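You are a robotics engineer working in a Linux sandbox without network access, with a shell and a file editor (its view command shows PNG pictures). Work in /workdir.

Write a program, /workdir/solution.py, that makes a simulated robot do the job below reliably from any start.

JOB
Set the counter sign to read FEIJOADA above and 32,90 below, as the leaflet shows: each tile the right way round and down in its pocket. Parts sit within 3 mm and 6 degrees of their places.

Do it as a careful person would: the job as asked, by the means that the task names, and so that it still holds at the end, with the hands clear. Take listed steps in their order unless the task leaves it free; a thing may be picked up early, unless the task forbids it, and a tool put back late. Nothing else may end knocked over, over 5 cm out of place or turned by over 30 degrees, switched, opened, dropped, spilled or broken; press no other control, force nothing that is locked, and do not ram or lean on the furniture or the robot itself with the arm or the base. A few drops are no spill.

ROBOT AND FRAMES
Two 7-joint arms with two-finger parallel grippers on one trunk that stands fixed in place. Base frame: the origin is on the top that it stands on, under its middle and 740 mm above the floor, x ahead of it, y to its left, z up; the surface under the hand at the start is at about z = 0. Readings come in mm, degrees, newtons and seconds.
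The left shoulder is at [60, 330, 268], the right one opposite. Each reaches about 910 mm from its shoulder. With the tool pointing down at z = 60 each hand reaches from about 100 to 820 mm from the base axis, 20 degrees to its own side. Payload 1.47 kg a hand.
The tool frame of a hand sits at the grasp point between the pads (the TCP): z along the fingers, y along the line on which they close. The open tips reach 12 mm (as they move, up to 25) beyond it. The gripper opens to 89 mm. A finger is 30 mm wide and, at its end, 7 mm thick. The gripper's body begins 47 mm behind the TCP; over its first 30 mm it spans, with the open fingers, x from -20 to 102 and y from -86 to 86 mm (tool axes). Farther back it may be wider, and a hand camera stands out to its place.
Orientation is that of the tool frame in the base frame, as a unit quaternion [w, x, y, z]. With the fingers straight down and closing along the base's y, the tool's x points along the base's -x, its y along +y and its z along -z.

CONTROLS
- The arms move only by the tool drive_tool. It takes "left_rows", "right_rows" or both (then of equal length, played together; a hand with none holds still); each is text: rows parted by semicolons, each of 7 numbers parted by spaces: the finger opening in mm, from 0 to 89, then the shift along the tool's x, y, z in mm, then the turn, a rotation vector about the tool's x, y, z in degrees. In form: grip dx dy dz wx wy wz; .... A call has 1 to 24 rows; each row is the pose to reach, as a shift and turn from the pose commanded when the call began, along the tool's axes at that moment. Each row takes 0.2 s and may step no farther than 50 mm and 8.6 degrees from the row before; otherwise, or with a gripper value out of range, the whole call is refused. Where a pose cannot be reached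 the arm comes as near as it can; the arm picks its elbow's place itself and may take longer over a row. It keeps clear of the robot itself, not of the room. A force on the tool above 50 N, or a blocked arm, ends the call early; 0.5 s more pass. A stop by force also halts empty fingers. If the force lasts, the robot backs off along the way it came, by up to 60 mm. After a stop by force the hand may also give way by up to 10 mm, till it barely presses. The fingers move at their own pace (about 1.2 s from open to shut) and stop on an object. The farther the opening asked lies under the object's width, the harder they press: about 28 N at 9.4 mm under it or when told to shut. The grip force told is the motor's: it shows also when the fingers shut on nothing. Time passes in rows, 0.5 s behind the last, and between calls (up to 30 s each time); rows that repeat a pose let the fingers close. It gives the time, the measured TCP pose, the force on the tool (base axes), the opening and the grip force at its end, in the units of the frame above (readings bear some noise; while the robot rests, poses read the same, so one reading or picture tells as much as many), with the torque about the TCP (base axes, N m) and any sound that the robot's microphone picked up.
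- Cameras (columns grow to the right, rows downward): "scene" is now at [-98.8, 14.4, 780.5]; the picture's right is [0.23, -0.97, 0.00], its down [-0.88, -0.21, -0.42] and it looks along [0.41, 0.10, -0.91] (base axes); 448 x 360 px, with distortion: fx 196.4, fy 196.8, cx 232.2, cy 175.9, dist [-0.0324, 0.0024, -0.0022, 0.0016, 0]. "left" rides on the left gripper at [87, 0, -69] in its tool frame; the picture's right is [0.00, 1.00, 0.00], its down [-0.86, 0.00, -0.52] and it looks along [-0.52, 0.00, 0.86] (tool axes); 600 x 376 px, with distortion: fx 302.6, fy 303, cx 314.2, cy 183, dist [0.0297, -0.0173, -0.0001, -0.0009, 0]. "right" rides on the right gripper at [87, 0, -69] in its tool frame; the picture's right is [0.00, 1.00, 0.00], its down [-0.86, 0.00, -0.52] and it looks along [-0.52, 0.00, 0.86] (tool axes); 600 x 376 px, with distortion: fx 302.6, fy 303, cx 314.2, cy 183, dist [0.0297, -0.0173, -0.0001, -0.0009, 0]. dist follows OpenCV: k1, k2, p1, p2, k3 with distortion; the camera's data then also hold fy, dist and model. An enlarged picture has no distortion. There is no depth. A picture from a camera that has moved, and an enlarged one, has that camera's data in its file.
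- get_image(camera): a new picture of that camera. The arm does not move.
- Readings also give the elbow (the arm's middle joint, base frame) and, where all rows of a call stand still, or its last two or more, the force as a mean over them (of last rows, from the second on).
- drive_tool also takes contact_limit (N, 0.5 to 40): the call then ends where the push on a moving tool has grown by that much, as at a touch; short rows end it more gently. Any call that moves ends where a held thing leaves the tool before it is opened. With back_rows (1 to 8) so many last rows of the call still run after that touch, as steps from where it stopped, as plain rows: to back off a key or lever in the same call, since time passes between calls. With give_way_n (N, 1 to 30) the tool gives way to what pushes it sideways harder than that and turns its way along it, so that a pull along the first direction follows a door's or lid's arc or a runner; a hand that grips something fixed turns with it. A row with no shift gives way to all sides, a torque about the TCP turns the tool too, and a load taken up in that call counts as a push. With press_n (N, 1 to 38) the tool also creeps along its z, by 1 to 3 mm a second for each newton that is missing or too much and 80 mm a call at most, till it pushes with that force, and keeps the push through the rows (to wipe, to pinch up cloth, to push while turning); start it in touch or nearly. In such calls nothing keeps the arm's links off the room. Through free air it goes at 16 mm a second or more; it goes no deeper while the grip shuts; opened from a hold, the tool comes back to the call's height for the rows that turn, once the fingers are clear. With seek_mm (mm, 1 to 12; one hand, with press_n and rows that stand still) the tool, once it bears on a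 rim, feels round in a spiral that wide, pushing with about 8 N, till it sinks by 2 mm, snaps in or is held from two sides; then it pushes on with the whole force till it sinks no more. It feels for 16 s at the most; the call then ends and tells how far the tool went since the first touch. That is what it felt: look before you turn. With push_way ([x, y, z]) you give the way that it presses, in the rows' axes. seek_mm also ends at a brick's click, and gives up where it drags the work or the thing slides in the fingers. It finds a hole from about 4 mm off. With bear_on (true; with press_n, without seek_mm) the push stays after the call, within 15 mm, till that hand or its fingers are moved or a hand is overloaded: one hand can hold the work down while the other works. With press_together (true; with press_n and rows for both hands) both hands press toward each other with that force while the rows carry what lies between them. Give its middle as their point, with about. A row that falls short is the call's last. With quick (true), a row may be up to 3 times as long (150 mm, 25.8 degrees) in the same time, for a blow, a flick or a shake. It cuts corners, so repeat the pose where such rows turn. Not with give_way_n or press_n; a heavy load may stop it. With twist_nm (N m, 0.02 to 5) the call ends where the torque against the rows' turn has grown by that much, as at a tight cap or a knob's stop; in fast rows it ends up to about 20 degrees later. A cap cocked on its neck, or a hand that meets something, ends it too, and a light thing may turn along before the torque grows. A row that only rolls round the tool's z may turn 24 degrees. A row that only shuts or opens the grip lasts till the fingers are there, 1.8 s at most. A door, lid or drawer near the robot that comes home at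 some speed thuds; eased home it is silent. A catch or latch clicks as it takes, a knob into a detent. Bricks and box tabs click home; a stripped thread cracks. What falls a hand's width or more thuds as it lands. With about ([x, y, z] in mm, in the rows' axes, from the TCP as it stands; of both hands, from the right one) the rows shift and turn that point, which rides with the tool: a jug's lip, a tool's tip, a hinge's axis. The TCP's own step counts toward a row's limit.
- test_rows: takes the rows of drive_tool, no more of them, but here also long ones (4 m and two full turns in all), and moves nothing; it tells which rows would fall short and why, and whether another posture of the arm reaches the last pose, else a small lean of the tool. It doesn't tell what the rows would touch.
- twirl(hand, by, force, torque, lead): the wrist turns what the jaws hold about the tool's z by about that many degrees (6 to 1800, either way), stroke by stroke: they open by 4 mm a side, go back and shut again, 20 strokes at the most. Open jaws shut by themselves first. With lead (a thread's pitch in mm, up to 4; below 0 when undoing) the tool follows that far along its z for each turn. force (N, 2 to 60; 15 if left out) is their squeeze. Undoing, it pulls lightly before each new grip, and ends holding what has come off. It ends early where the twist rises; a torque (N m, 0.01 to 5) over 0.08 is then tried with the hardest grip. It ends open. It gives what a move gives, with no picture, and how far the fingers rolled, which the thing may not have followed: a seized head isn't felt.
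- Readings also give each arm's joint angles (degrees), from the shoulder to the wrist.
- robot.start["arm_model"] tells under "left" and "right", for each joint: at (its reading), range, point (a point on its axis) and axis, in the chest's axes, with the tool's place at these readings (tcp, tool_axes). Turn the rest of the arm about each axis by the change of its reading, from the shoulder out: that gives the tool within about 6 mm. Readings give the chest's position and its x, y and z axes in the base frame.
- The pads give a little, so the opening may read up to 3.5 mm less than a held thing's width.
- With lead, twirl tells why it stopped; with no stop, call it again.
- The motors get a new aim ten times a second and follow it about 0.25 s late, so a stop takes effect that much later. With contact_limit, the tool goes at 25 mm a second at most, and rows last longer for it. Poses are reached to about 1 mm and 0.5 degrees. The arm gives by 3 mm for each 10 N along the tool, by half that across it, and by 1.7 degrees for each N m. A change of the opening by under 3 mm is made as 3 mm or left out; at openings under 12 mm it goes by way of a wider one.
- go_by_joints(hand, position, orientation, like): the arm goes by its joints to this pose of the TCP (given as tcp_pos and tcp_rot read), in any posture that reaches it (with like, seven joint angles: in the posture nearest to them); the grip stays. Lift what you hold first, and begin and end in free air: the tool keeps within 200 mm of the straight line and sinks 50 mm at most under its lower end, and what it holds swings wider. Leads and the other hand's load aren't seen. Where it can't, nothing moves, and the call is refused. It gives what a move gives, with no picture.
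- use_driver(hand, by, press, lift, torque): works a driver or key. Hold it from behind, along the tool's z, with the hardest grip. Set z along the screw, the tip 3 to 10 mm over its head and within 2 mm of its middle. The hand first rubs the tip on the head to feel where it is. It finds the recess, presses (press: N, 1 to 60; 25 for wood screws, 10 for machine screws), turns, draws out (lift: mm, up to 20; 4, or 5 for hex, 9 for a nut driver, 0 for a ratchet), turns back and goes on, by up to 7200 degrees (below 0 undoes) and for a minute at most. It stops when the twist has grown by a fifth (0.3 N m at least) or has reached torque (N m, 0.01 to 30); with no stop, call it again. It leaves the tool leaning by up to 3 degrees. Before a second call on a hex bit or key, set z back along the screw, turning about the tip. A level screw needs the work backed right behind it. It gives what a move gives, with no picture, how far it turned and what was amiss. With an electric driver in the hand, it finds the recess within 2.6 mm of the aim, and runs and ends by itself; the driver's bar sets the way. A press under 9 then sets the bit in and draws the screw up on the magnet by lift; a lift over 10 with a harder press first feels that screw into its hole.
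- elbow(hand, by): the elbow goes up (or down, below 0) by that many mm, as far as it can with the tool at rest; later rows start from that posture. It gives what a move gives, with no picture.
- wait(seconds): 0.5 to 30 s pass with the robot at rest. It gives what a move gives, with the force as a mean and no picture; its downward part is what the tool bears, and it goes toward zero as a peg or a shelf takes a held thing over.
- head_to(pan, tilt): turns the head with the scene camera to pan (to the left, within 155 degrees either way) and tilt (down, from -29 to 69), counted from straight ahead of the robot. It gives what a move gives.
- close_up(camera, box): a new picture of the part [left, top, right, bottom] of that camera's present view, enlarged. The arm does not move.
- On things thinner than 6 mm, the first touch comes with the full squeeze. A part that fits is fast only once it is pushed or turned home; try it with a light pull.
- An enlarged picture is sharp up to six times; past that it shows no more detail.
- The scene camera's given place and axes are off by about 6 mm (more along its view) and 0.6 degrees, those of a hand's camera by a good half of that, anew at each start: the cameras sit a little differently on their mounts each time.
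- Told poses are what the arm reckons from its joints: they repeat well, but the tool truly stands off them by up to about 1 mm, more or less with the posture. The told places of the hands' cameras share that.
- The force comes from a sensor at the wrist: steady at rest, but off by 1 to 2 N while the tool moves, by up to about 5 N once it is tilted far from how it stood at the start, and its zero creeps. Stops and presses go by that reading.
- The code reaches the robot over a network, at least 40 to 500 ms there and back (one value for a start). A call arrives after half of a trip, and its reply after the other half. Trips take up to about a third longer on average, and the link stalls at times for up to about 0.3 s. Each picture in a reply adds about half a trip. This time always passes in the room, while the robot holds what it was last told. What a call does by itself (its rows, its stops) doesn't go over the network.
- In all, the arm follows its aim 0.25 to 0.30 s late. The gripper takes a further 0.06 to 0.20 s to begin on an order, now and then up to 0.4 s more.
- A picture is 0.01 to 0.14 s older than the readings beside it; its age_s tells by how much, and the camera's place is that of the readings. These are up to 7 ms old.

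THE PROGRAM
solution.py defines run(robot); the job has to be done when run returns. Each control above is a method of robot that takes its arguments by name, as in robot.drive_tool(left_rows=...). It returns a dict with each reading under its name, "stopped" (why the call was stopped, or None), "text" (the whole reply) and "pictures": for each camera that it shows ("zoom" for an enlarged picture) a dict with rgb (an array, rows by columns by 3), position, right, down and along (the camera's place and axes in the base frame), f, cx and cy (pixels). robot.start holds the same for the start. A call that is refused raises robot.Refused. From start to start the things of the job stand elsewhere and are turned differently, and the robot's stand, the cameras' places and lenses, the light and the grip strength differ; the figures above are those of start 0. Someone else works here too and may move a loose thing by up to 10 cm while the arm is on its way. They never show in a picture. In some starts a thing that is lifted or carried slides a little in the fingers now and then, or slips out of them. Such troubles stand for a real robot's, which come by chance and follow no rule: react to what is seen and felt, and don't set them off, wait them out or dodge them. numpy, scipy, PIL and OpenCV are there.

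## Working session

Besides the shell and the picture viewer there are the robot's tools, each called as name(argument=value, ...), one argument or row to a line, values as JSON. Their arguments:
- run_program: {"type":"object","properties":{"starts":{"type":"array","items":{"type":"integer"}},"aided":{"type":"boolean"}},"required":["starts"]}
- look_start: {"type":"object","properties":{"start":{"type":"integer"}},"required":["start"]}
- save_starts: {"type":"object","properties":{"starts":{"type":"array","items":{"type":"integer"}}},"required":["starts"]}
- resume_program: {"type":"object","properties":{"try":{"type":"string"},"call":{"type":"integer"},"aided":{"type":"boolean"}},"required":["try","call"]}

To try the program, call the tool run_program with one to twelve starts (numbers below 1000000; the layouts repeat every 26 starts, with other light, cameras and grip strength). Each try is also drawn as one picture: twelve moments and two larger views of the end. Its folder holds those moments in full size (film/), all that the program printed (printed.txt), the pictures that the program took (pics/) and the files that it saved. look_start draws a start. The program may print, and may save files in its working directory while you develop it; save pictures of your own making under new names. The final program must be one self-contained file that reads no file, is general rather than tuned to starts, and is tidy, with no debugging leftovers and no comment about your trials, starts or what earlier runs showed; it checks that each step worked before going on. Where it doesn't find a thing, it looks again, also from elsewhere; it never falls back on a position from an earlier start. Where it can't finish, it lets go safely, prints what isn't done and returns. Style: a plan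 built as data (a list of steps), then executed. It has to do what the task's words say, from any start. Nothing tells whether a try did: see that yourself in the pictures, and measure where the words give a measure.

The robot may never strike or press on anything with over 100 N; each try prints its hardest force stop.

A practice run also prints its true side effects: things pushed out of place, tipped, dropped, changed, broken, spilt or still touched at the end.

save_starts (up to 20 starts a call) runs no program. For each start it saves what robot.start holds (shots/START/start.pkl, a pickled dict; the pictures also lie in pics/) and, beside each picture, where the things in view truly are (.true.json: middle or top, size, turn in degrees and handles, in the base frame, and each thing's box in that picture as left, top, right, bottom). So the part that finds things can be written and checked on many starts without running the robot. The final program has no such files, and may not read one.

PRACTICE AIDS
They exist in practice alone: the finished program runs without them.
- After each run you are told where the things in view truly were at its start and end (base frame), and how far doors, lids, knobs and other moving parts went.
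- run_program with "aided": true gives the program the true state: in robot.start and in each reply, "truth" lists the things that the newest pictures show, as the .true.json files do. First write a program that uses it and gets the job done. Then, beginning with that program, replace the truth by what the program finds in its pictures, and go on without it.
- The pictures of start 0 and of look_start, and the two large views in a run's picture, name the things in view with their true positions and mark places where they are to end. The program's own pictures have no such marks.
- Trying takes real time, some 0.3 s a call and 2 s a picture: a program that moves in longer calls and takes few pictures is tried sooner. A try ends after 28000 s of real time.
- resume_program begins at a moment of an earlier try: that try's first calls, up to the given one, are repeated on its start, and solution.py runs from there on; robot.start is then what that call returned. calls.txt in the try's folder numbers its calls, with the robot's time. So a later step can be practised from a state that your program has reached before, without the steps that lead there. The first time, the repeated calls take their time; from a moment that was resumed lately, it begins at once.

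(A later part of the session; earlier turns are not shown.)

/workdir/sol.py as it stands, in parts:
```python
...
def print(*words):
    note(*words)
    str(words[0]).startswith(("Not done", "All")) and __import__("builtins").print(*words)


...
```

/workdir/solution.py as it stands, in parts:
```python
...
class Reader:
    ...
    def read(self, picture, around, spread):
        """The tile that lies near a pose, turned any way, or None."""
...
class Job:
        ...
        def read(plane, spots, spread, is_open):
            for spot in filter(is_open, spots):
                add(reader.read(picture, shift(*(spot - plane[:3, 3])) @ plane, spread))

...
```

run_program(
  starts=[88,89,90,91,92,93,94,95,96,97,98,99],
)

```text
start 88: the program ran to its end; ended at 561 s after 346 calls; force stops 0; side effects: none; picture: runs/035_start88/film.png
truly, at the start (base frame, mm): letter f tile middle [462.0, -196.0, 9.0], turned -116.0 degrees; letter e tile middle [144.0, -17.0, 9.0], turned 70.0 degrees; letter i tile middle [493.0, 513.0, 9.0], turned -131.0 degrees; letter j tile middle [346.0, 397.0, 9.0], turned 8.0 degrees; letter o tile middle [402.0, -81.0, 9.0], turned 170.0 degrees; letter d tile middle [271.0, -288.0, 9.0], turned -65.0 degrees; letter a tile middle [240.0, -218.0, 9.0], turned 98.0 degrees; figure three tile middle [181.0, 412.0, 9.0], turned -51.0 degrees; figure two tile middle [315.0, -136.0, 9.0], turned 23.0 degrees; figure nine tile middle [111.0, -219.0, 9.0], turned -56.0 degrees; figure zero tile middle [355.0, 641.0, 9.0], turned 94.0 degrees; sign leaflet middle [597.0, 165.0, 133.0], turned -81.0 degrees; counter sign middle [306.0, 150.0, 36.0], turned -90.0 degrees; letter r tile middle [420.0, 400.0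, 9.0], turned -93.0 degrees
truly, at the end (base frame, mm): letter f tile middle [326.0, 290.0, 57.0], turned -90.0 degrees; letter e tile middle [326.0, 250.0, 57.0], turned -90.0 degrees; letter i tile middle [327.0, 210.0, 57.0], turned -90.0 degrees; letter j tile middle [326.0, 170.0, 56.0], turned -90.0 degrees; letter o tile middle [326.0, 130.0, 56.0], turned -90.0 degrees; letter a tile middle [327.0, 90.0, 57.0], turned -90.0 degrees; letter d tile middle [326.0, 50.0, 56.0], turned -90.0 degrees; letter a tile middle [326.0, 10.0, 56.0], turned -90.0 degrees; figure three tile middle [257.0, 190.0, 38.0], turned -90.0 degrees; figure two tile middle [257.0, 150.0, 38.0], turned -90.0 degrees; figure nine tile middle [257.0, 94.0, 38.0], turned -91.0 degrees; figure zero tile middle [257.0, 54.0, 38.0], turned 90.0 degrees
All tiles are set.

start 89: the program ran to its end; ended at 651 s after 373 calls; force stops 0; side effects: none; picture: runs/035_start89/film.png
truly, at the start (base frame, mm): letter f tile middle [444.0, -129.0, 9.0], turned -78.0 degrees; letter e tile middle [210.0, -71.0, 9.0], turned -1.0 degrees; letter i tile middle [570.0, 481.0, 9.0], turned -26.0 degrees; letter j tile middle [351.0, 413.0, 9.0], turned -78.0 degrees; letter o tile middle [286.0, -96.0, 9.0], turned -176.0 degrees; letter d tile middle [346.0, -224.0, 9.0], turned 90.0 degrees; letter a tile middle [179.0, -295.0, 9.0], turned -135.0 degrees; figure three tile middle [231.0, 380.0, 9.0], turned -147.0 degrees; figure two tile middle [352.0, -123.0, 9.0], turned -85.0 degrees; figure nine tile middle [202.0, -187.0, 9.0], turned -15.0 degrees; figure zero tile middle [237.0, 497.0, 9.0], turned 94.0 degrees; counter sign middle [306.0, 150.0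, 36.0], turned -90.0 degrees; sign leaflet middle [607.0, 130.0, 133.0], turned -96.0 degrees; letter r tile middle [420.0, 400.0, 9.0], turned -93.0 degrees
truly, at the end (base frame, mm): letter f tile middle [327.0, 290.0, 57.0], turned -90.0 degrees; letter e tile middle [326.0, 250.0, 56.0], turned -90.0 degrees; letter i tile middle [327.0, 210.0, 57.0], turned 90.0 degrees; letter j tile middle [326.0, 170.0, 56.0], turned -90.0 degrees; letter o tile middle [326.0, 130.0, 56.0], turned 90.0 degrees; letter a tile middle [326.0, 90.0, 57.0], turned -90.0 degrees; letter d tile middle [327.0, 50.0, 57.0], turned -90.0 degrees; letter a tile middle [326.0, 10.0, 56.0], turned -90.0 degrees; figure three tile middle [257.0, 190.0, 38.0], turned -90.0 degrees; figure two tile middle [257.0, 150.0, 38.0], turned -90.0 degrees; figure nine tile middle [257.0, 94.0, 38.0], turned -90.0 degrees; figure zero tile middle [258.0, 54.0, 38.0], turned -90.0 degrees
All tiles are set.

start 90: the program ran to its end; ended at 678 s after 423 calls; force stops 0; side effects: none; picture: runs/035_start90/film.png
truly, at the start (base frame, mm): letter f tile middle [491.0, -152.0, 9.0], turned -1.0 degrees; letter e tile middle [150.0, -71.0, 9.0], turned 43.0 degrees; letter i tile middle [412.0, 394.0, 9.0], turned -149.0 degrees; letter j tile middle [342.0, 308.0, 9.0], turned -9.0 degrees; letter o tile middle [339.0, -218.0, 9.0], turned -166.0 degrees; letter a tile middle [220.0, 334.0, 9.0], turned 99.0 degrees; letter d tile middle [359.0, -383.0, 9.0], turned -112.0 degrees; letter a tile middle [259.0, -220.0, 9.0], turned 68.0 degrees; figure three tile middle [62.0, 245.0, 9.0], turned 1.0 degrees; figure two tile middle [442.0, -213.0, 9.0],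 turned -10.0 degrees; figure nine tile middle [176.0, -177.0, 9.0], turned -74.0 degrees; figure zero tile middle [406.0, 482.0, 9.0], turned 9.0 degrees; counter sign middle [306.0, 50.0, 36.0], turned -90.0 degrees; sign leaflet middle [607.0, 143.0, 133.0], turned -99.0 degrees
truly, at the end (base frame, mm): letter f tile middle [326.0, 190.0, 56.0], turned -90.0 degrees; letter e tile middle [326.0, 150.0, 56.0], turned -90.0 degrees; letter i tile middle [326.0, 110.0, 56.0], turned 90.0 degrees; letter j tile middle [326.0, 70.0, 56.0], turned -90.0 degrees; letter o tile middle [327.0, 30.0, 57.0], turned -90.0 degrees; letter a tile middle [326.0, -10.0, 56.0], turned -90.0 degrees; letter d tile middle [326.0, -50.0, 56.0], turned -90.0 degrees; letter a tile middle [326.0, -90.0, 56.0], turned -90.0 degrees; figure three tile middle [257.0, 90.0, 38.0], turned -90.0 degrees; figure two tile middle [257.0, 50.0, 38.0], turned -90.0 degrees; figure nine tile middle [257.0, -6.0, 38.0], turned -90.0 degrees; figure zero tile middle [257.0, -46.0, 38.0], turned -90.0 degrees
the left arm found no clear way
the right arm found no clear way
the right arm found no clear way
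All tiles are set.

start 91: the program ran to its end; ended at 663 s after 397 calls; force stops 0; side effects: none; picture: runs/035_start91/film.png
truly, at the start (base frame, mm): letter f tile middle [492.0, -315.0, 9.0], turned 164.0 degrees; letter e tile middle [237.0, -195.0, 9.0], turned 79.0 degrees; letter i tile middle [556.0, 312.0, 9.0], turned 50.0 degrees; letter j tile middle [278.0, 281.0, 9.0], turned -30.0 degrees; letter o tile middle [367.0, -205.0, 9.0], turned 118.0 degrees; letter a tile middle [194.0, 330.0, 9.0], turned -1.0 degrees; letter d tile middle [350.0, -446.0, 9.0], turned 117.0 degrees; letter a tile middle [278.0, -348.0, 9.0], turned -85.0 degrees; figure three tile middle [97.0, 157.0, 9.0], turned 38.0 degrees; figure two tile middle [401.0, -287.0, 9.0], turned -12.0 degrees; figure nine tile middle [173.0, -311.0, 9.0], turned 157.0 degrees; figure zero tile middle [397.0, 443.0, 9.0], turned -80.0 degrees; sign leaflet middle [569.0, -1.0, 133.0], turned -84.0 degrees; counter sign middle [306.0, 50.0, 36.0], turned -90.0 degrees
truly, at the end (base frame, mm): letter f tile middle [326.0, 190.0, 56.0], turned -90.0 degrees; letter e tile middle [326.0, 150.0, 56.0], turned -90.0 degrees; letter i tile middle [327.0, 110.0, 57.0], turned -90.0 degrees; letter j tile middle [326.0, 70.0, 56.0], turned -90.0 degrees; letter o tile middle [327.0, 30.0, 57.0], turned 90.0 degrees; letter a tile middle [327.0, -10.0, 57.0], turned -90.0 degrees; letter d tile middle [327.0, -50.0, 57.0], turned -90.0 degrees; letter a tile middle [327.0, -90.0, 57.0], turned -90.0 degrees; figure three tile middle [257.0, 90.0, 38.0], turned -90.0 degrees; figure two tile middle [257.0, 50.0, 38.0], turned -90.0 degrees; figure nine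 tile middle [257.0, -6.0, 38.0], turned -90.0 degrees; figure zero tile middle [257.0, -46.0, 38.0], turned -90.0 degrees
set the O: the O slipped out of the fingers
set the 9: the 9 slipped out of the fingers
All tiles are set.

start 92: the program ran to its end; ended at 564 s after 360 calls; force stops 0; side effects: none; picture: runs/035_start92/film.png
truly, at the start (base frame, mm): letter f tile middle [367.0, -129.0, 9.0], turned 141.0 degrees; letter e tile middle [98.0, -16.0, 9.0], turned 105.0 degrees; letter i tile middle [402.0, 599.0, 9.0], turned -108.0 degrees; letter j tile middle [324.0, 520.0, 9.0], turned 177.0 degrees; letter o tile middle [308.0, -28.0, 9.0], turned 52.0 degrees; letter d tile middle [453.0, -255.0, 9.0], turned 127.0 degrees; letter a tile middle [346.0, -231.0, 9.0], turned -125.0 degrees; figure two tile middle [377.0, 11.0, 9.0], turned -79.0 degrees; figure nine tile middle [224.0, -97.0, 9.0], turned 100.0 degrees; figure zero tile middle [233.0, 731.0, 9.0], turned 146.0 degrees; letter r tile middle [420.0, 500.0, 9.0], turned -93.0 degrees; sign leaflet middle [571.0, 157.0, 133.0], turned -102.0 degrees; counter sign middle [306.0, 250.0, 36.0], turned -90.0 degrees; figure five tile middle [335.0, 580.0, 9.0], turned -83.0 degrees; letter p tile middle [250.0, 660.0, 9.0], turned -100.0 degrees
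truly, at the end (base frame, mm): letter f tile middle [327.0, 390.0, 57.0], turned -90.0 degrees; letter e tile middle [327.0, 350.0, 57.0], turned -90.0 degrees; letter i tile middle [326.0, 310.0, 56.0], turned -90.0 degrees; letter j tile middle [326.0, 270.0, 56.0], turned -90.0 degrees; letter o tile middle [326.0, 230.0, 57.0], turned 90.0 degrees; letter a tile middle [326.0, 190.0, 57.0], turned -90.0 degrees; letter d tile middle [326.0, 150.0, 56.0], turned -90.0 degrees; letter a tile middle [327.0, 110.0, 57.0], turned -90.0 degrees; figure three tile middle [257.0, 290.0, 38.0], turned -90.0 degrees; figure two tile middle [257.0, 250.0, 38.0], turned -90.0 degrees; figure nine tile middle [257.0, 194.0, 38.0], turned -90.0 degrees; figure zero tile middle [257.0, 154.0, 38.0], turned -90.0 degrees
set the D: the fingers did not get hold of the tile
All tiles are set.

start 93: the program ran to its end; ended at 786 s after 460 calls; force stops 0; side effects: none; picture: runs/035_start93/film.png
truly, at the start (base frame, mm): letter f tile middle [536.0, -282.0, 9.0], turned 94.0 degrees; letter e tile middle [182.0, -177.0, 9.0], turned -57.0 degrees; letter i tile middle [488.0, 465.0, 9.0], turned -122.0 degrees; letter j tile middle [347.0, 309.0, 9.0], turned -121.0 degrees; letter o tile middle [482.0, -145.0, 9.0], turned -106.0 degrees; letter a tile middle [144.0, 390.0, 9.0], turned -120.0 degrees; letter d tile middle [298.0, -341.0, 9.0], turned -2.0 degrees; letter a tile middle [226.0, -337.0, 9.0], turned -49.0 degrees; figure three tile middle [164.0, 196.0, 9.0], turned 121.0 degrees; figure two tile middle [298.0, -172.0, 9.0], turned -15.0 degrees; figure nine tile middle [130.0, -257.0, 9.0], turned 7.0 degrees; figure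 zero tile middle [355.0, 488.0, 9.0], turned -84.0 degrees; counter sign middle [306.0, 50.0, 36.0], turned -90.0 degrees; sign leaflet middle [577.0, 166.0, 133.0], turned -89.0 degrees; letter r tile middle [420.0, 300.0, 9.0], turned -93.0 degrees
truly, at the end (base frame, mm): letter f tile middle [327.0, 190.0, 57.0], turned -90.0 degrees; letter e tile middle [326.0, 150.0, 56.0], turned -90.0 degrees; letter i tile middle [327.0, 110.0, 57.0], turned 90.0 degrees; letter j tile middle [326.0, 70.0, 57.0], turned -90.0 degrees; letter o tile middle [327.0, 30.0, 57.0], turned -90.0 degrees; letter a tile middle [327.0, -10.0, 57.0], turned -90.0 degrees; letter d tile middle [326.0, -51.0, 56.0], turned -90.0 degrees; letter a tile middle [327.0, -90.0, 57.0], turned -90.0 degrees; figure three tile middle [257.0, 90.0, 38.0], turned -90.0 degrees; figure two tile middle [257.0, 50.0, 38.0], turned -90.0 degrees; figure nine tile middle [257.0, -6.0, 38.0], turned -90.0 degrees; figure zero tile middle [257.0, -46.0, 38.0], turned 90.0 degrees
the left arm found no clear way
set the A: the A slipped out of the fingers
set the 2: the 2 slipped out of the fingers
All tiles are set.

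start 94: the program ran to its end; ended at 557 s after 367 calls; force stops 0; side effects: none; picture: runs/035_start94/film.png
truly, at the start (base frame, mm): letter f tile middle [408.0, -266.0, 9.0], turned -8.0 degrees; letter e tile middle [295.0, -188.0, 9.0], turned 58.0 degrees; letter i tile middle [418.0, 368.0, 9.0], turned 106.0 degrees; letter j tile middle [321.0, 309.0, 9.0], turned 97.0 degrees; letter o tile middle [441.0, -99.0, 9.0], turned -34.0 degrees; letter a tile middle [261.0, 352.0, 9.0], turned -180.0 degrees; letter d tile middle [458.0, -333.0, 9.0], turned -115.0 degrees; figure three tile middle [157.0, 223.0, 9.0], turned 118.0 degrees; figure two tile middle [257.0, -314.0, 9.0], turned 79.0 degrees; figure nine tile middle [163.0, -224.0, 9.0], turned -106.0 degrees; figure zero tile middle [391.0, 500.0, 9.0], turned -92.0 degrees; counter sign middle [306.0, 50.0, 36.0], turned -90.0 degrees; sign leaflet middle [597.0, 38.0, 133.0], turned -95.0 degrees; letter r tile middle [420.0, 300.0, 9.0], turned -93.0 degrees; figure five tile middle [335.0, 380.0, 9.0], turned -83.0 degrees
truly, at the end (base frame, mm): letter f tile middle [327.0, 190.0, 57.0], turned -90.0 degrees; letter e tile middle [326.0, 150.0, 57.0], turned -90.0 degrees; letter i tile middle [327.0, 110.0, 57.0], turned 90.0 degrees; letter j tile middle [326.0, 69.0, 57.0], turned -90.0 degrees; letter o tile middle [327.0, 30.0, 57.0], turned 90.0 degrees; letter a tile middle [326.0, -11.0, 56.0], turned -90.0 degrees; letter d tile middle [326.0, -50.0, 56.0], turned -90.0 degrees; letter a tile middle [326.0, -90.0, 56.0], turned -90.0 degrees; figure three tile middle [257.0, 90.0, 38.0], turned -90.0 degrees; figure two tile middle [257.0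, 50.0, 38.0], turned -90.0 degrees; figure nine tile middle [257.0, -6.0, 38.0], turned -89.0 degrees; figure zero tile middle [257.0, -46.0, 38.0], turned -90.0 degrees
the left arm found no clear way
All tiles are set.

start 95: the program ran to its end; ended at 705 s after 382 calls; force stops 0; side effects: none; picture: runs/035_start95/film.png
truly, at the start (base frame, mm): letter f tile middle [428.0, -170.0, 9.0], turned 129.0 degrees; letter e tile middle [299.0, -88.0, 9.0], turned -105.0 degrees; letter i tile middle [556.0, 506.0, 9.0], turned -134.0 degrees; letter j tile middle [294.0, 375.0, 9.0], turned 71.0 degrees; letter o tile middle [467.0, -71.0, 9.0], turned -2.0 degrees; letter a tile middle [248.0, 447.0, 9.0], turned -88.0 degrees; letter d tile middle [412.0, -314.0, 9.0], turned 61.0 degrees; letter a tile middle [177.0, -307.0, 9.0], turned 165.0 degrees; figure three tile middle [162.0, 401.0, 9.0], turned -77.0 degrees; figure two tile middle [237.0, -189.0, 9.0], turned 39.0 degrees; figure nine tile middle [171.0, -222.0, 9.0], turned -148.0 degrees; figure zero tile middle [301.0, 641.0, 9.0], turned -58.0 degrees; counter sign middle [306.0, 150.0, 36.0], turned -90.0 degrees; sign leaflet middle [590.0, 187.0, 133.0], turned -92.0 degrees; letter r tile middle [420.0, 400.0, 9.0], turned -93.0 degrees
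truly, at the end (base frame, mm): letter f tile middle [326.0, 290.0, 56.0], turned -90.0 degrees; letter e tile middle [327.0, 250.0, 57.0], turned -90.0 degrees; letter i tile middle [327.0, 210.0, 57.0], turned -90.0 degrees; letter j tile middle [326.0, 170.0, 56.0], turned -90.0 degrees; letter o tile middle [327.0, 130.0, 57.0], turned 90.0 degrees; letter a tile middle [326.0, 90.0, 56.0], turned -90.0 degrees; letter d tile middle [326.0, 50.0, 56.0], turned -90.0 degrees; letter a tile middle [326.0, 10.0, 56.0], turned -90.0 degrees; figure three tile middle [257.0, 190.0, 38.0], turned -90.0 degrees; figure two tile middle [257.0, 150.0, 38.0], turned -90.0 degrees; figure nine tile middle [257.0, 94.0, 38.0], turned -90.0 degrees; figure zero tile middle [257.0, 54.0, 38.0], turned -90.0 degrees
the right arm found no clear way
All tiles are set.

start 96: the program ran to its end; ended at 708 s after 394 calls; force stops 0; side effects: none; picture: runs/035_start96/film.png
truly, at the start (base frame, mm): letter f tile middle [359.0, -130.0, 9.0], turned 142.0 degrees; letter e tile middle [100.0, -134.0, 9.0], turned -61.0 degrees; letter i tile middle [367.0, 461.0, 9.0], turned 43.0 degrees; letter j tile middle [266.0, 393.0, 9.0], turned -131.0 degrees; letter o tile middle [214.0, -98.0, 9.0], turned 159.0 degrees; letter d tile middle [339.0, -306.0, 9.0], turned -37.0 degrees; letter a tile middle [218.0, -335.0, 9.0], turned -87.0 degrees; figure three tile middle [187.0, 392.0, 9.0], turned -116.0 degrees; figure two tile middle [267.0, -239.0, 9.0], turned -138.0 degrees; figure nine tile middle [182.0, -270.0, 9.0], turned 155.0 degrees; figure zero tile middle [294.0, 577.0, 9.0], turned -15.0 degrees; sign leaflet middle [551.0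, 87.0, 133.0], turned -78.0 degrees; counter sign middle [256.0, 150.0, 36.0], turned -90.0 degrees; letter r tile middle [370.0, 400.0, 9.0], turned -93.0 degrees
truly, at the end (base frame, mm): letter f tile middle [276.0, 290.0, 56.0], turned -90.0 degrees; letter e tile middle [276.0, 250.0, 57.0], turned -90.0 degrees; letter i tile middle [276.0, 210.0, 56.0], turned -90.0 degrees; letter j tile middle [277.0, 170.0, 57.0], turned -90.0 degrees; letter o tile middle [277.0, 130.0, 57.0], turned -90.0 degrees; letter a tile middle [276.0, 90.0, 56.0], turned -90.0 degrees; letter d tile middle [277.0, 50.0, 57.0], turned -90.0 degrees; letter a tile middle [276.0, 10.0, 56.0], turned -90.0 degrees; figure three tile middle [207.0, 190.0, 38.0], turned -90.0 degrees; figure two tile middle [207.0, 150.0, 38.0], turned -90.0 degrees; figure nine tile middle [207.0, 94.0, 38.0], turned -90.0 degrees; figure zero tile middle [207.0, 53.0, 38.0], turned -90.0 degrees
the left arm found no clear way
All tiles are set.

start 97: the program ran to its end; ended at 775 s after 411 calls; force stops 0; side effects: none; picture: runs/035_start97/film.png
truly, at the start (base frame, mm): letter f tile middle [449.0, -230.0, 9.0], turned 153.0 degrees; letter e tile middle [148.0, -2.0, 9.0], turned 1.0 degrees; letter i tile middle [494.0, 528.0, 9.0], turned 5.0 degrees; letter j tile middle [337.0, 401.0, 9.0], turned -168.0 degrees; letter o tile middle [426.0, -77.0, 9.0], turned 75.0 degrees; letter d tile middle [315.0, -284.0, 9.0], turned -129.0 degrees; letter a tile middle [111.0, -205.0, 9.0], turned 86.0 degrees; figure three tile middle [169.0, 381.0, 9.0], turned -108.0 degrees; figure two tile middle [316.0, -78.0, 9.0], turned 5.0 degrees; figure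 nine tile middle [168.0, -73.0, 9.0], turned 172.0 degrees; figure zero tile middle [501.0, 616.0, 9.0], turned 102.0 degrees; counter sign middle [306.0, 150.0, 36.0], turned -90.0 degrees; sign leaflet middle [585.0, 202.0, 133.0], turned -91.0 degrees; letter r tile middle [420.0, 400.0, 9.0], turned -93.0 degrees
truly, at the end (base frame, mm): letter f tile middle [326.0, 290.0, 57.0], turned -90.0 degrees; letter e tile middle [326.0, 250.0, 57.0], turned -90.0 degrees; letter i tile middle [327.0, 210.0, 57.0], turned -90.0 degrees; letter j tile middle [326.0, 170.0, 56.0], turned -90.0 degrees; letter o tile middle [327.0, 130.0, 57.0], turned -90.0 degrees; letter a tile middle [327.0, 90.0, 57.0], turned -90.0 degrees; letter d tile middle [327.0, 50.0, 57.0], turned -89.0 degrees; letter a tile middle [327.0, 10.0, 57.0], turned -90.0 degrees; figure three tile middle [257.0, 190.0, 38.0], turned -90.0 degrees; figure two tile middle [257.0, 150.0, 38.0], turned -90.0 degrees; figure nine tile middle [257.0, 94.0, 38.0], turned -90.0 degrees; figure zero tile middle [257.0, 54.0, 38.0], turned 90.0 degrees
set the A: the tile does not lie well in the fingers
All tiles are set.

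start 98: the program ran to its end; ended at 953 s after 439 calls; force stops 0; side effects: none; picture: runs/035_start98/film.png
truly, at the start (base frame, mm): letter f tile middle [486.0, 6.0, 9.0], turned -32.0 degrees; letter e tile middle [11.0, 233.0, 9.0], turned -32.0 degrees; letter i tile middle [455.0, 673.0, 9.0], turned -102.0 degrees; letter j tile middle [284.0, 525.0, 9.0], turned -101.0 degrees; letter o tile middle [230.0, 35.0, 9.0], turned -171.0 degrees; letter d tile middle [352.0, -85.0, 9.0], turned -13.0 degrees; letter a tile middle [219.0, -87.0, 9.0], turned 26.0 degrees; figure two tile middle [166.0, 9.0, 9.0], turned 34.0 degrees; figure nine tile middle [31.0, 88.0, 9.0], turned -45.0 degrees; figure zero tile middle [375.0, 632.0, 9.0], turned -64.0 degrees; letter r tile middle [370.0, 550.0, 9.0], turned -93.0 degrees; sign leaflet middle [526.0, 280.0, 133.0], turned -105.0 degrees; figure five tile middle [285.0, 630.0, 9.0], turned -83.0 degrees; counter sign middle [256.0, 300.0, 36.0], turned -90.0 degrees
truly, at the end (base frame, mm): letter f tile middle [277.0, 440.0, 57.0], turned -90.0 degrees; letter e tile middle [276.0, 400.0, 56.0], turned -90.0 degrees; letter i tile middle [277.0, 359.0, 57.0], turned -90.0 degrees; letter j tile middle [277.0, 320.0, 57.0], turned -90.0 degrees; letter o tile middle [276.0, 280.0, 56.0], turned 90.0 degrees; letter a tile middle [277.0, 240.0, 57.0], turned -90.0 degrees; letter d tile middle [277.0, 200.0, 57.0], turned -90.0 degrees; letter a tile middle [277.0, 160.0, 57.0], turned -90.0 degrees; figure three tile middle [207.0, 340.0, 38.0], turned -90.0 degrees; figure two tile middle [207.0, 300.0, 38.0], turned -90.0 degrees; figure nine tile middle [207.0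, 244.0, 38.0], turned -90.0 degrees; figure zero tile middle [208.0, 204.0, 38.0], turned 90.0 degrees
set the F: the fingers did not get hold of the tile
All tiles are set.

start 99: the program ran to its end; ended at 640 s after 389 calls; force stops 0; side effects: none; picture: runs/035_start99/film.png
truly, at the start (base frame, mm): letter f tile middle [436.0, 52.0, 9.0], turned -81.0 degrees; letter e tile middle [170.0, 140.0, 9.0], turned -61.0 degrees; letter i tile middle [406.0, 633.0, 9.0], turned 72.0 degrees; letter j tile middle [301.0, 506.0, 9.0], turned 126.0 degrees; letter o tile middle [267.0, 26.0, 9.0], turned -128.0 degrees; letter d tile middle [371.0, -230.0, 9.0], turned 72.0 degrees; letter a tile middle [277.0, -136.0, 9.0], turned -31.0 degrees; figure two tile middle [382.0, -114.0, 9.0], turned -16.0 degrees; figure nine tile middle [124.0, 40.0, 9.0], turned 99.0 degrees; figure zero tile middle [417.0, 696.0, 9.0], turned -112.0 degrees; counter sign middle [306.0, 250.0, 36.0], turned -90.0 degrees; sign leaflet middle [580.0, 355.0, 133.0], turned -97.0 degrees; letter r tile middle [420.0, 500.0, 9.0], turned -93.0 degrees; figure five tile middle [335.0, 580.0, 9.0], turned -83.0 degrees
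truly, at the end (base frame, mm): letter f tile middle [326.0, 390.0, 56.0], turned -90.0 degrees; letter e tile middle [327.0, 350.0, 57.0], turned -90.0 degrees; letter i tile middle [326.0, 310.0, 57.0], turned -90.0 degrees; letter j tile middle [327.0, 270.0, 57.0], turned -89.0 degrees; letter o tile middle [326.0, 230.0, 57.0], turned 90.0 degrees; letter a tile middle [326.0, 190.0, 56.0], turned -90.0 degrees; letter d tile middle [327.0, 150.0, 57.0], turned -90.0 degrees; letter a tile middle [327.0, 110.0, 57.0], turned -90.0 degrees; figure three tile middle [257.0, 290.0, 38.0], turned -90.0 degrees; figure two tile middle [257.0, 250.0, 38.0], turned -90.0 degrees; figure nine tile middle [257.0, 194.0, 38.0], turned -90.0 degrees; figure zero tile middle [257.0, 154.0, 38.0], turned 90.0 degrees
set the E: the tile needs another grasp
the left arm found no clear way
the right arm found no clear way
the right arm found no clear way
All tiles are set.
```

View /workdir/runs/035_start93/film.png

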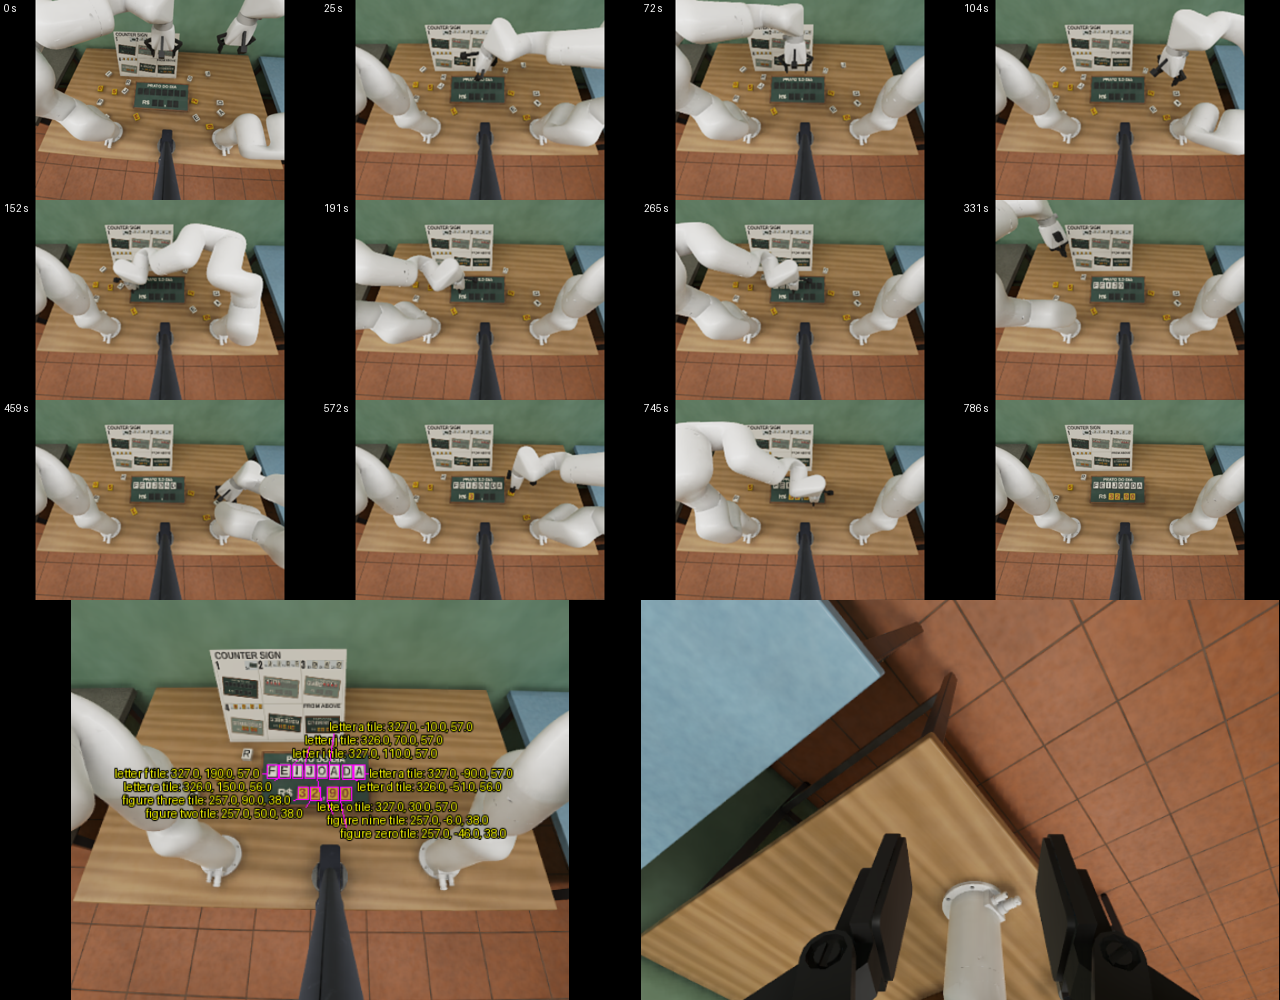

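```bash
cd /workdir && cp solution.py final_v8.py && md5sum solution.py
```

```text
752465bd271ae7282b19fc03d1bd0d2c  solution.py
```

run_program(
  starts=[100,101,102,103,104,105,106],
)

```text
start 100: the program ran to its end; ended at 669 s after 376 calls; force stops 0; side effects: none; picture: runs/036_start100/film.png
truly, at the start (base frame, mm): letter f tile middle [429.0, -31.0, 9.0], turned 68.0 degrees; letter e tile middle [205.0, -77.0, 9.0], turned -17.0 degrees; letter i tile middle [415.0, 606.0, 9.0], turned -48.0 degrees; letter j tile middle [256.0, 496.0, 9.0], turned 159.0 degrees; letter o tile middle [335.0, -8.0, 9.0], turned -162.0 degrees; letter d tile middle [344.0, -280.0, 9.0], turned -8.0 degrees; letter a tile middle [208.0, -217.0, 9.0], turned -58.0 degrees; figure two tile middle [458.0, -93.0, 9.0], turned 83.0 degrees; figure nine tile middle [285.0, -84.0, 9.0], turned -85.0 degrees; figure zero tile middle [347.0, 712.0, 9.0], turned -165.0 degrees; counter sign middle [306.0, 250.0, 36.0], turned -90.0 degrees; sign leaflet middle [576.0, 237.0, 133.0], turned -91.0 degrees; letter r tile middle [420.0, 500.0, 9.0], turned -93.0 degrees
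truly, at the end (base frame, mm): letter f tile middle [326.0, 390.0, 56.0], turned -90.0 degrees; letter e tile middle [327.0, 350.0, 57.0], turned -90.0 degrees; letter i tile middle [326.0, 310.0, 56.0], turned -90.0 degrees; letter j tile middle [326.0, 270.0, 57.0], turned -90.0 degrees; letter o tile middle [326.0, 230.0, 56.0], turned -90.0 degrees; letter a tile middle [326.0, 190.0, 56.0], turned -90.0 degrees; letter d tile middle [327.0, 150.0, 57.0], turned -90.0 degrees; letter a tile middle [326.0, 110.0, 56.0], turned -90.0 degrees; figure three tile middle [257.0, 290.0, 38.0], turned -90.0 degrees; figure two tile middle [257.0, 250.0, 38.0], turned -90.0 degrees; figure nine tile middle [257.0, 194.0, 38.0], turned -90.0 degrees; figure zero tile middle [257.0, 154.0, 38.0], turned -90.0 degrees
set the F: the F slipped out of the fingers
All tiles are set.

start 101: the program ran to its end; ended at 795 s after 407 calls; force stops 0; side effects: none; picture: runs/036_start101/film.png
truly, at the start (base frame, mm): letter f tile middle [446.0, -209.0, 9.0], turned 174.0 degrees; letter e tile middle [105.0, -51.0, 9.0], turned 106.0 degrees; letter i tile middle [612.0, 426.0, 9.0], turned 65.0 degrees; letter j tile middle [308.0, 344.0, 9.0], turned -83.0 degrees; letter o tile middle [449.0, -123.0, 9.0], turned -150.0 degrees; letter a tile middle [195.0, 435.0, 9.0], turned 155.0 degrees; letter d tile middle [283.0, -384.0, 9.0], turned 16.0 degrees; letter a tile middle [161.0, -351.0, 9.0], turned 154.0 degrees; figure three tile middle [167.0, 305.0, 9.0], turned -115.0 degrees; figure two tile middle [252.0, -137.0, 9.0], turned -139.0 degrees; figure nine tile middle [355.0, -276.0, 9.0], turned 101.0 degrees; figure zero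 tile middle [331.0, 526.0, 9.0], turned 67.0 degrees; counter sign middle [306.0, 100.0, 36.0], turned -90.0 degrees; sign leaflet middle [580.0, 152.0, 133.0], turned -92.0 degrees; letter r tile middle [420.0, 350.0, 9.0], turned -93.0 degrees
truly, at the end (base frame, mm): letter f tile middle [326.0, 240.0, 56.0], turned -90.0 degrees; letter e tile middle [326.0, 200.0, 56.0], turned -90.0 degrees; letter i tile middle [327.0, 160.0, 57.0], turned -90.0 degrees; letter j tile middle [326.0, 120.0, 56.0], turned -90.0 degrees; letter o tile middle [327.0, 80.0, 57.0], turned -90.0 degrees; letter a tile middle [326.0, 40.0, 57.0], turned -90.0 degrees; letter d tile middle [326.0, 0.0, 57.0], turned -90.0 degrees; letter a tile middle [326.0, -40.0, 57.0], turned -90.0 degrees; figure three tile middle [257.0, 140.0, 38.0], turned -90.0 degrees; figure two tile middle [257.0, 100.0, 38.0], turned -90.0 degrees; figure nine tile middle [257.0, 43.0, 38.0], turned -90.0 degrees; figure zero tile middle [258.0, 4.0, 38.0], turned -90.0 degrees
set the 3: the fingers did not get hold of the tile
All tiles are set.

start 102: the program ran to its end; ended at 700 s after 425 calls; force stops 0; side effects: none; picture: runs/036_start102/film.png
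truly, at the start (base frame, mm): letter f tile middle [536.0, -215.0, 9.0], turned 50.0 degrees; letter e tile middle [173.0, -93.0, 9.0], turned 47.0 degrees; letter i tile middle [502.0, 422.0, 9.0], turned 74.0 degrees; letter j tile middle [307.0, 331.0, 9.0], turned -109.0 degrees; letter o tile middle [289.0, -141.0, 9.0], turned -113.0 degrees; letter a tile middle [180.0, 418.0, 9.0], turned -120.0 degrees; letter d tile middle [425.0, -286.0, 9.0], turned 171.0 degrees; letter a tile middle [155.0, -277.0, 9.0], turned 121.0 degrees; figure three tile middle [159.0, 335.0, 9.0], turned 118.0 degrees; figure two tile middle [395.0, -222.0, 9.0], turned 15.0 degrees; figure nine tile middle [302.0, -247.0, 9.0], turned 66.0 degrees; figure zero tile middle [542.0, 506.0, 9.0], turned 122.0 degrees; counter sign middle [306.0, 100.0, 36.0], turned -90.0 degrees; sign leaflet middle [586.0, 70.0, 133.0], turned -76.0 degrees; letter r tile middle [420.0, 350.0, 9.0], turned -93.0 degrees
truly, at the end (base frame, mm): letter f tile middle [326.0, 240.0, 57.0], turned -90.0 degrees; letter e tile middle [327.0, 200.0, 57.0], turned -90.0 degrees; letter i tile middle [327.0, 160.0, 57.0], turned 90.0 degrees; letter j tile middle [326.0, 120.0, 56.0], turned -90.0 degrees; letter o tile middle [326.0, 80.0, 56.0], turned 90.0 degrees; letter a tile middle [326.0, 40.0, 56.0], turned -90.0 degrees; letter d tile middle [326.0, -1.0, 56.0], turned -90.0 degrees; letter a tile middle [326.0, -40.0, 56.0], turned -90.0 degrees; figure three tile middle [257.0, 140.0, 38.0], turned -90.0 degrees; figure two tile middle [257.0, 100.0, 38.0], turned -90.0 degrees; figure nine tile middle [257.0, 44.0, 38.0], turned -90.0 degrees; figure zero tile middle [257.0, 3.0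, 38.0], turned -90.0 degrees
the left arm found no clear way
set the A: the arm can't go in this way
All tiles are set.

start 103: the program ran to its end; ended at 639 s after 400 calls; force stops 0; side effects: none; picture: runs/036_start103/film.png
truly, at the start (base frame, mm): letter f tile middle [392.0, -183.0, 9.0], turned -5.0 degrees; letter e tile middle [209.0, -51.0, 9.0], turned 162.0 degrees; letter i tile middle [384.0, 579.0, 9.0], turned 156.0 degrees; letter j tile middle [305.0, 437.0, 9.0], turned -12.0 degrees; letter o tile middle [343.0, -75.0, 9.0], turned -133.0 degrees; letter d tile middle [208.0, -223.0, 9.0], turned 161.0 degrees; letter a tile middle [21.0, -194.0, 9.0], turned -79.0 degrees; figure two tile middle [297.0, -179.0, 9.0], turned -6.0 degrees; figure nine tile middle [116.0, -175.0, 9.0], turned -49.0 degrees; figure zero tile middle [248.0, 470.0, 9.0], turned -6.0 degrees; sign leaflet middle [565.0, 308.0, 133.0], turned -83.0 degrees; counter sign middle [256.0, 200.0, 36.0], turned -90.0 degrees; letter r tile middle [370.0, 450.0, 9.0], turned -93.0 degrees
truly, at the end (base frame, mm): letter f tile middle [277.0, 340.0, 57.0], turned -90.0 degrees; letter e tile middle [276.0, 300.0, 56.0], turned -90.0 degrees; letter i tile middle [276.0, 260.0, 56.0], turned 90.0 degrees; letter j tile middle [276.0, 220.0, 57.0], turned -90.0 degrees; letter o tile middle [276.0, 180.0, 57.0], turned -90.0 degrees; letter a tile middle [277.0, 140.0, 57.0], turned -90.0 degrees; letter d tile middle [277.0, 100.0, 57.0], turned -90.0 degrees; letter a tile middle [276.0, 60.0, 57.0], turned -90.0 degrees; figure three tile middle [207.0, 240.0, 38.0], turned -90.0 degrees; figure two tile middle [207.0, 200.0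, 38.0], turned -90.0 degrees; figure nine tile middle [207.0, 144.0, 38.0], turned -90.0 degrees; figure zero tile middle [207.0, 104.0, 38.0], turned 90.0 degrees
All tiles are set.

start 104: the program ran to its end; ended at 814 s after 423 calls; force stops 0; side effects: none; picture: runs/036_start104/film.png
truly, at the start (base frame, mm): letter f tile middle [427.0, -250.0, 9.0], turned 137.0 degrees; letter e tile middle [144.0, -142.0, 9.0], turned 133.0 degrees; letter i tile middle [406.0, 511.0, 9.0], turned -89.0 degrees; letter j tile middle [268.0, 357.0, 9.0], turned -74.0 degrees; letter o tile middle [204.0, -203.0, 9.0], turned -5.0 degrees; letter d tile middle [384.0, -382.0, 9.0], turned -142.0 degrees; letter a tile middle [168.0, -317.0, 9.0], turned -77.0 degrees; figure three tile middle [189.0, 331.0, 9.0], turned 149.0 degrees; figure two tile middle [316.0, -125.0, 9.0], turned -145.0 degrees; figure nine tile middle [101.0, -251.0, 9.0], turned -82.0 degrees; figure zero tile middle [285.0, 633.0, 9.0], turned 93.0 degrees; sign leaflet middle [516.0, 33.0, 133.0], turned -93.0 degrees; counter sign middle [256.0, 100.0, 36.0], turned -90.0 degrees
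truly, at the end (base frame, mm): letter f tile middle [277.0, 240.0, 57.0], turned -90.0 degrees; letter e tile middle [276.0, 200.0, 56.0], turned -90.0 degrees; letter i tile middle [277.0, 159.0, 57.0], turned -90.0 degrees; letter j tile middle [277.0, 120.0, 57.0], turned -90.0 degrees; letter o tile middle [277.0, 80.0, 57.0], turned 90.0 degrees; letter a tile middle [277.0, 40.0, 57.0], turned -90.0 degrees; letter d tile middle [277.0, 0.0, 57.0], turned -90.0 degrees; letter a tile middle [277.0, -40.0, 57.0], turned -90.0 degrees; figure three tile middle [207.0, 140.0, 38.0], turned -90.0 degrees; figure two tile middle [207.0, 100.0, 38.0], turned -90.0 degrees; figure nine tile middle [207.0, 44.0, 38.0], turned -90.0 degrees; figure zero tile middle [207.0, 4.0, 38.0], turned 90.0 degrees
the left arm found no clear way
All tiles are set.

start 105: the program ran to its end; ended at 779 s after 424 calls; force stops 0; side effects: none; picture: runs/036_start105/film.png
truly, at the start (base frame, mm): letter f tile middle [457.0, -174.0, 9.0], turned 110.0 degrees; letter e tile middle [255.0, -38.0, 9.0], turned -76.0 degrees; letter i tile middle [463.0, 603.0, 9.0], turned -57.0 degrees; letter j tile middle [282.0, 496.0, 9.0], turned 92.0 degrees; letter o tile middle [369.0, -8.0, 9.0], turned -37.0 degrees; letter a tile middle [200.0, 592.0, 9.0], turned 82.0 degrees; letter d tile middle [338.0, -165.0, 9.0], turned -69.0 degrees; letter a tile middle [294.0, -246.0, 9.0], turned 171.0 degrees; figure two tile middle [297.0, -94.0, 9.0], turned -92.0 degrees; figure nine tile middle [113.0, 49.0, 9.0], turned -29.0 degrees; figure zero tile middle [298.0, 783.0, 9.0], turned 15.0 degrees; counter sign middle [306.0, 250.0, 36.0],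 turned -90.0 degrees; sign leaflet middle [566.0, 132.0, 133.0], turned -90.0 degrees; letter r tile middle [420.0, 500.0, 9.0], turned -93.0 degrees
truly, at the end (base frame, mm): letter f tile middle [327.0, 390.0, 57.0], turned -90.0 degrees; letter e tile middle [326.0, 350.0, 56.0], turned -90.0 degrees; letter i tile middle [327.0, 310.0, 57.0], turned -90.0 degrees; letter j tile middle [327.0, 270.0, 57.0], turned -90.0 degrees; letter o tile middle [326.0, 230.0, 56.0], turned -90.0 degrees; letter a tile middle [327.0, 190.0, 57.0], turned -90.0 degrees; letter d tile middle [327.0, 150.0, 57.0], turned -90.0 degrees; letter a tile middle [327.0, 110.0, 57.0], turned -90.0 degrees; figure three tile middle [257.0, 290.0, 38.0], turned -90.0 degrees; figure two tile middle [257.0, 250.0, 38.0], turned -91.0 degrees; figure nine tile middle [257.0, 194.0, 38.0], turned -90.0 degrees; figure zero tile middle [257.0, 154.0, 38.0], turned 90.0 degrees
the left arm found no clear way
set the F: the fingers did not get hold of the tile
All tiles are set.

start 106: the program ran to its end; ended at 634 s after 401 calls; force stops 0; side effects: none; picture: runs/036_start106/film.png
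truly, at the start (base frame, mm): letter f tile middle [453.0, -297.0, 9.0], turned 148.0 degrees; letter e tile middle [120.0, -137.0, 9.0], turned 172.0 degrees; letter i tile middle [494.0, 454.0, 9.0], turned -139.0 degrees; letter j tile middle [310.0, 351.0, 9.0], turned -83.0 degrees; letter o tile middle [361.0, -138.0, 9.0], turned 84.0 degrees; letter d tile middle [256.0, -283.0, 9.0], turned 134.0 degrees; letter a tile middle [105.0, -244.0, 9.0], turned -60.0 degrees; figure three tile middle [176.0, 349.0, 9.0], turned -98.0 degrees; figure two tile middle [333.0, -208.0, 9.0], turned 9.0 degrees; figure nine tile middle [265.0, -198.0, 9.0], turned -78.0 degrees; figure zero tile middle [247.0, 582.0, 9.0], turned -124.0 degrees; counter sign middle [306.0, 100.0, 36.0], turned -90.0 degrees; sign leaflet middle [590.0, 26.0, 133.0], turned -81.0 degrees; letter r tile middle [420.0, 350.0, 9.0], turned -93.0 degrees
truly, at the end (base frame, mm): letter f tile middle [326.0, 240.0, 56.0], turned -90.0 degrees; letter e tile middle [327.0, 200.0, 57.0], turned -90.0 degrees; letter i tile middle [326.0, 160.0, 56.0], turned -90.0 degrees; letter j tile middle [326.0, 120.0, 57.0], turned -90.0 degrees; letter o tile middle [326.0, 80.0, 56.0], turned 90.0 degrees; letter a tile middle [326.0, 40.0, 56.0], turned -90.0 degrees; letter d tile middle [327.0, 0.0, 57.0], turned -90.0 degrees; letter a tile middle [326.0, -40.0, 56.0], turned -90.0 degrees; figure three tile middle [257.0, 140.0, 38.0], turned -90.0 degrees; figure two tile middle [257.0, 99.0, 38.0], turned -90.0 degrees; figure nine tile middle [257.0, 44.0, 38.0], turned -90.0 degrees; figure zero tile middle [257.0, 3.0, 38.0], turned 90.0 degrees
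set the A: the tile needs another grasp
set the 3: the tile needs another grasp
the left arm found no clear way
the right arm found no clear way
All tiles are set.
```

```bash
cd /workdir && md5sum solution.py final_v8.py && wc -l solution.py && python3 -c "import ast;ast.parse(open('solution.py').read());print('ok')" && grep -nE "open\(|pickle|np\.load|imread|truth|imwrite" solution.py | head
```

```text
752465bd271ae7282b19fc03d1bd0d2c  solution.py
752465bd271ae7282b19fc03d1bd0d2c  final_v8.py
1891 solution.py
ok
599:                if picture.sharpness(pose[:3, 3]) > 0.6 and is_open(pose[:3, 3]):
1403:        def in_the_open(point):
```

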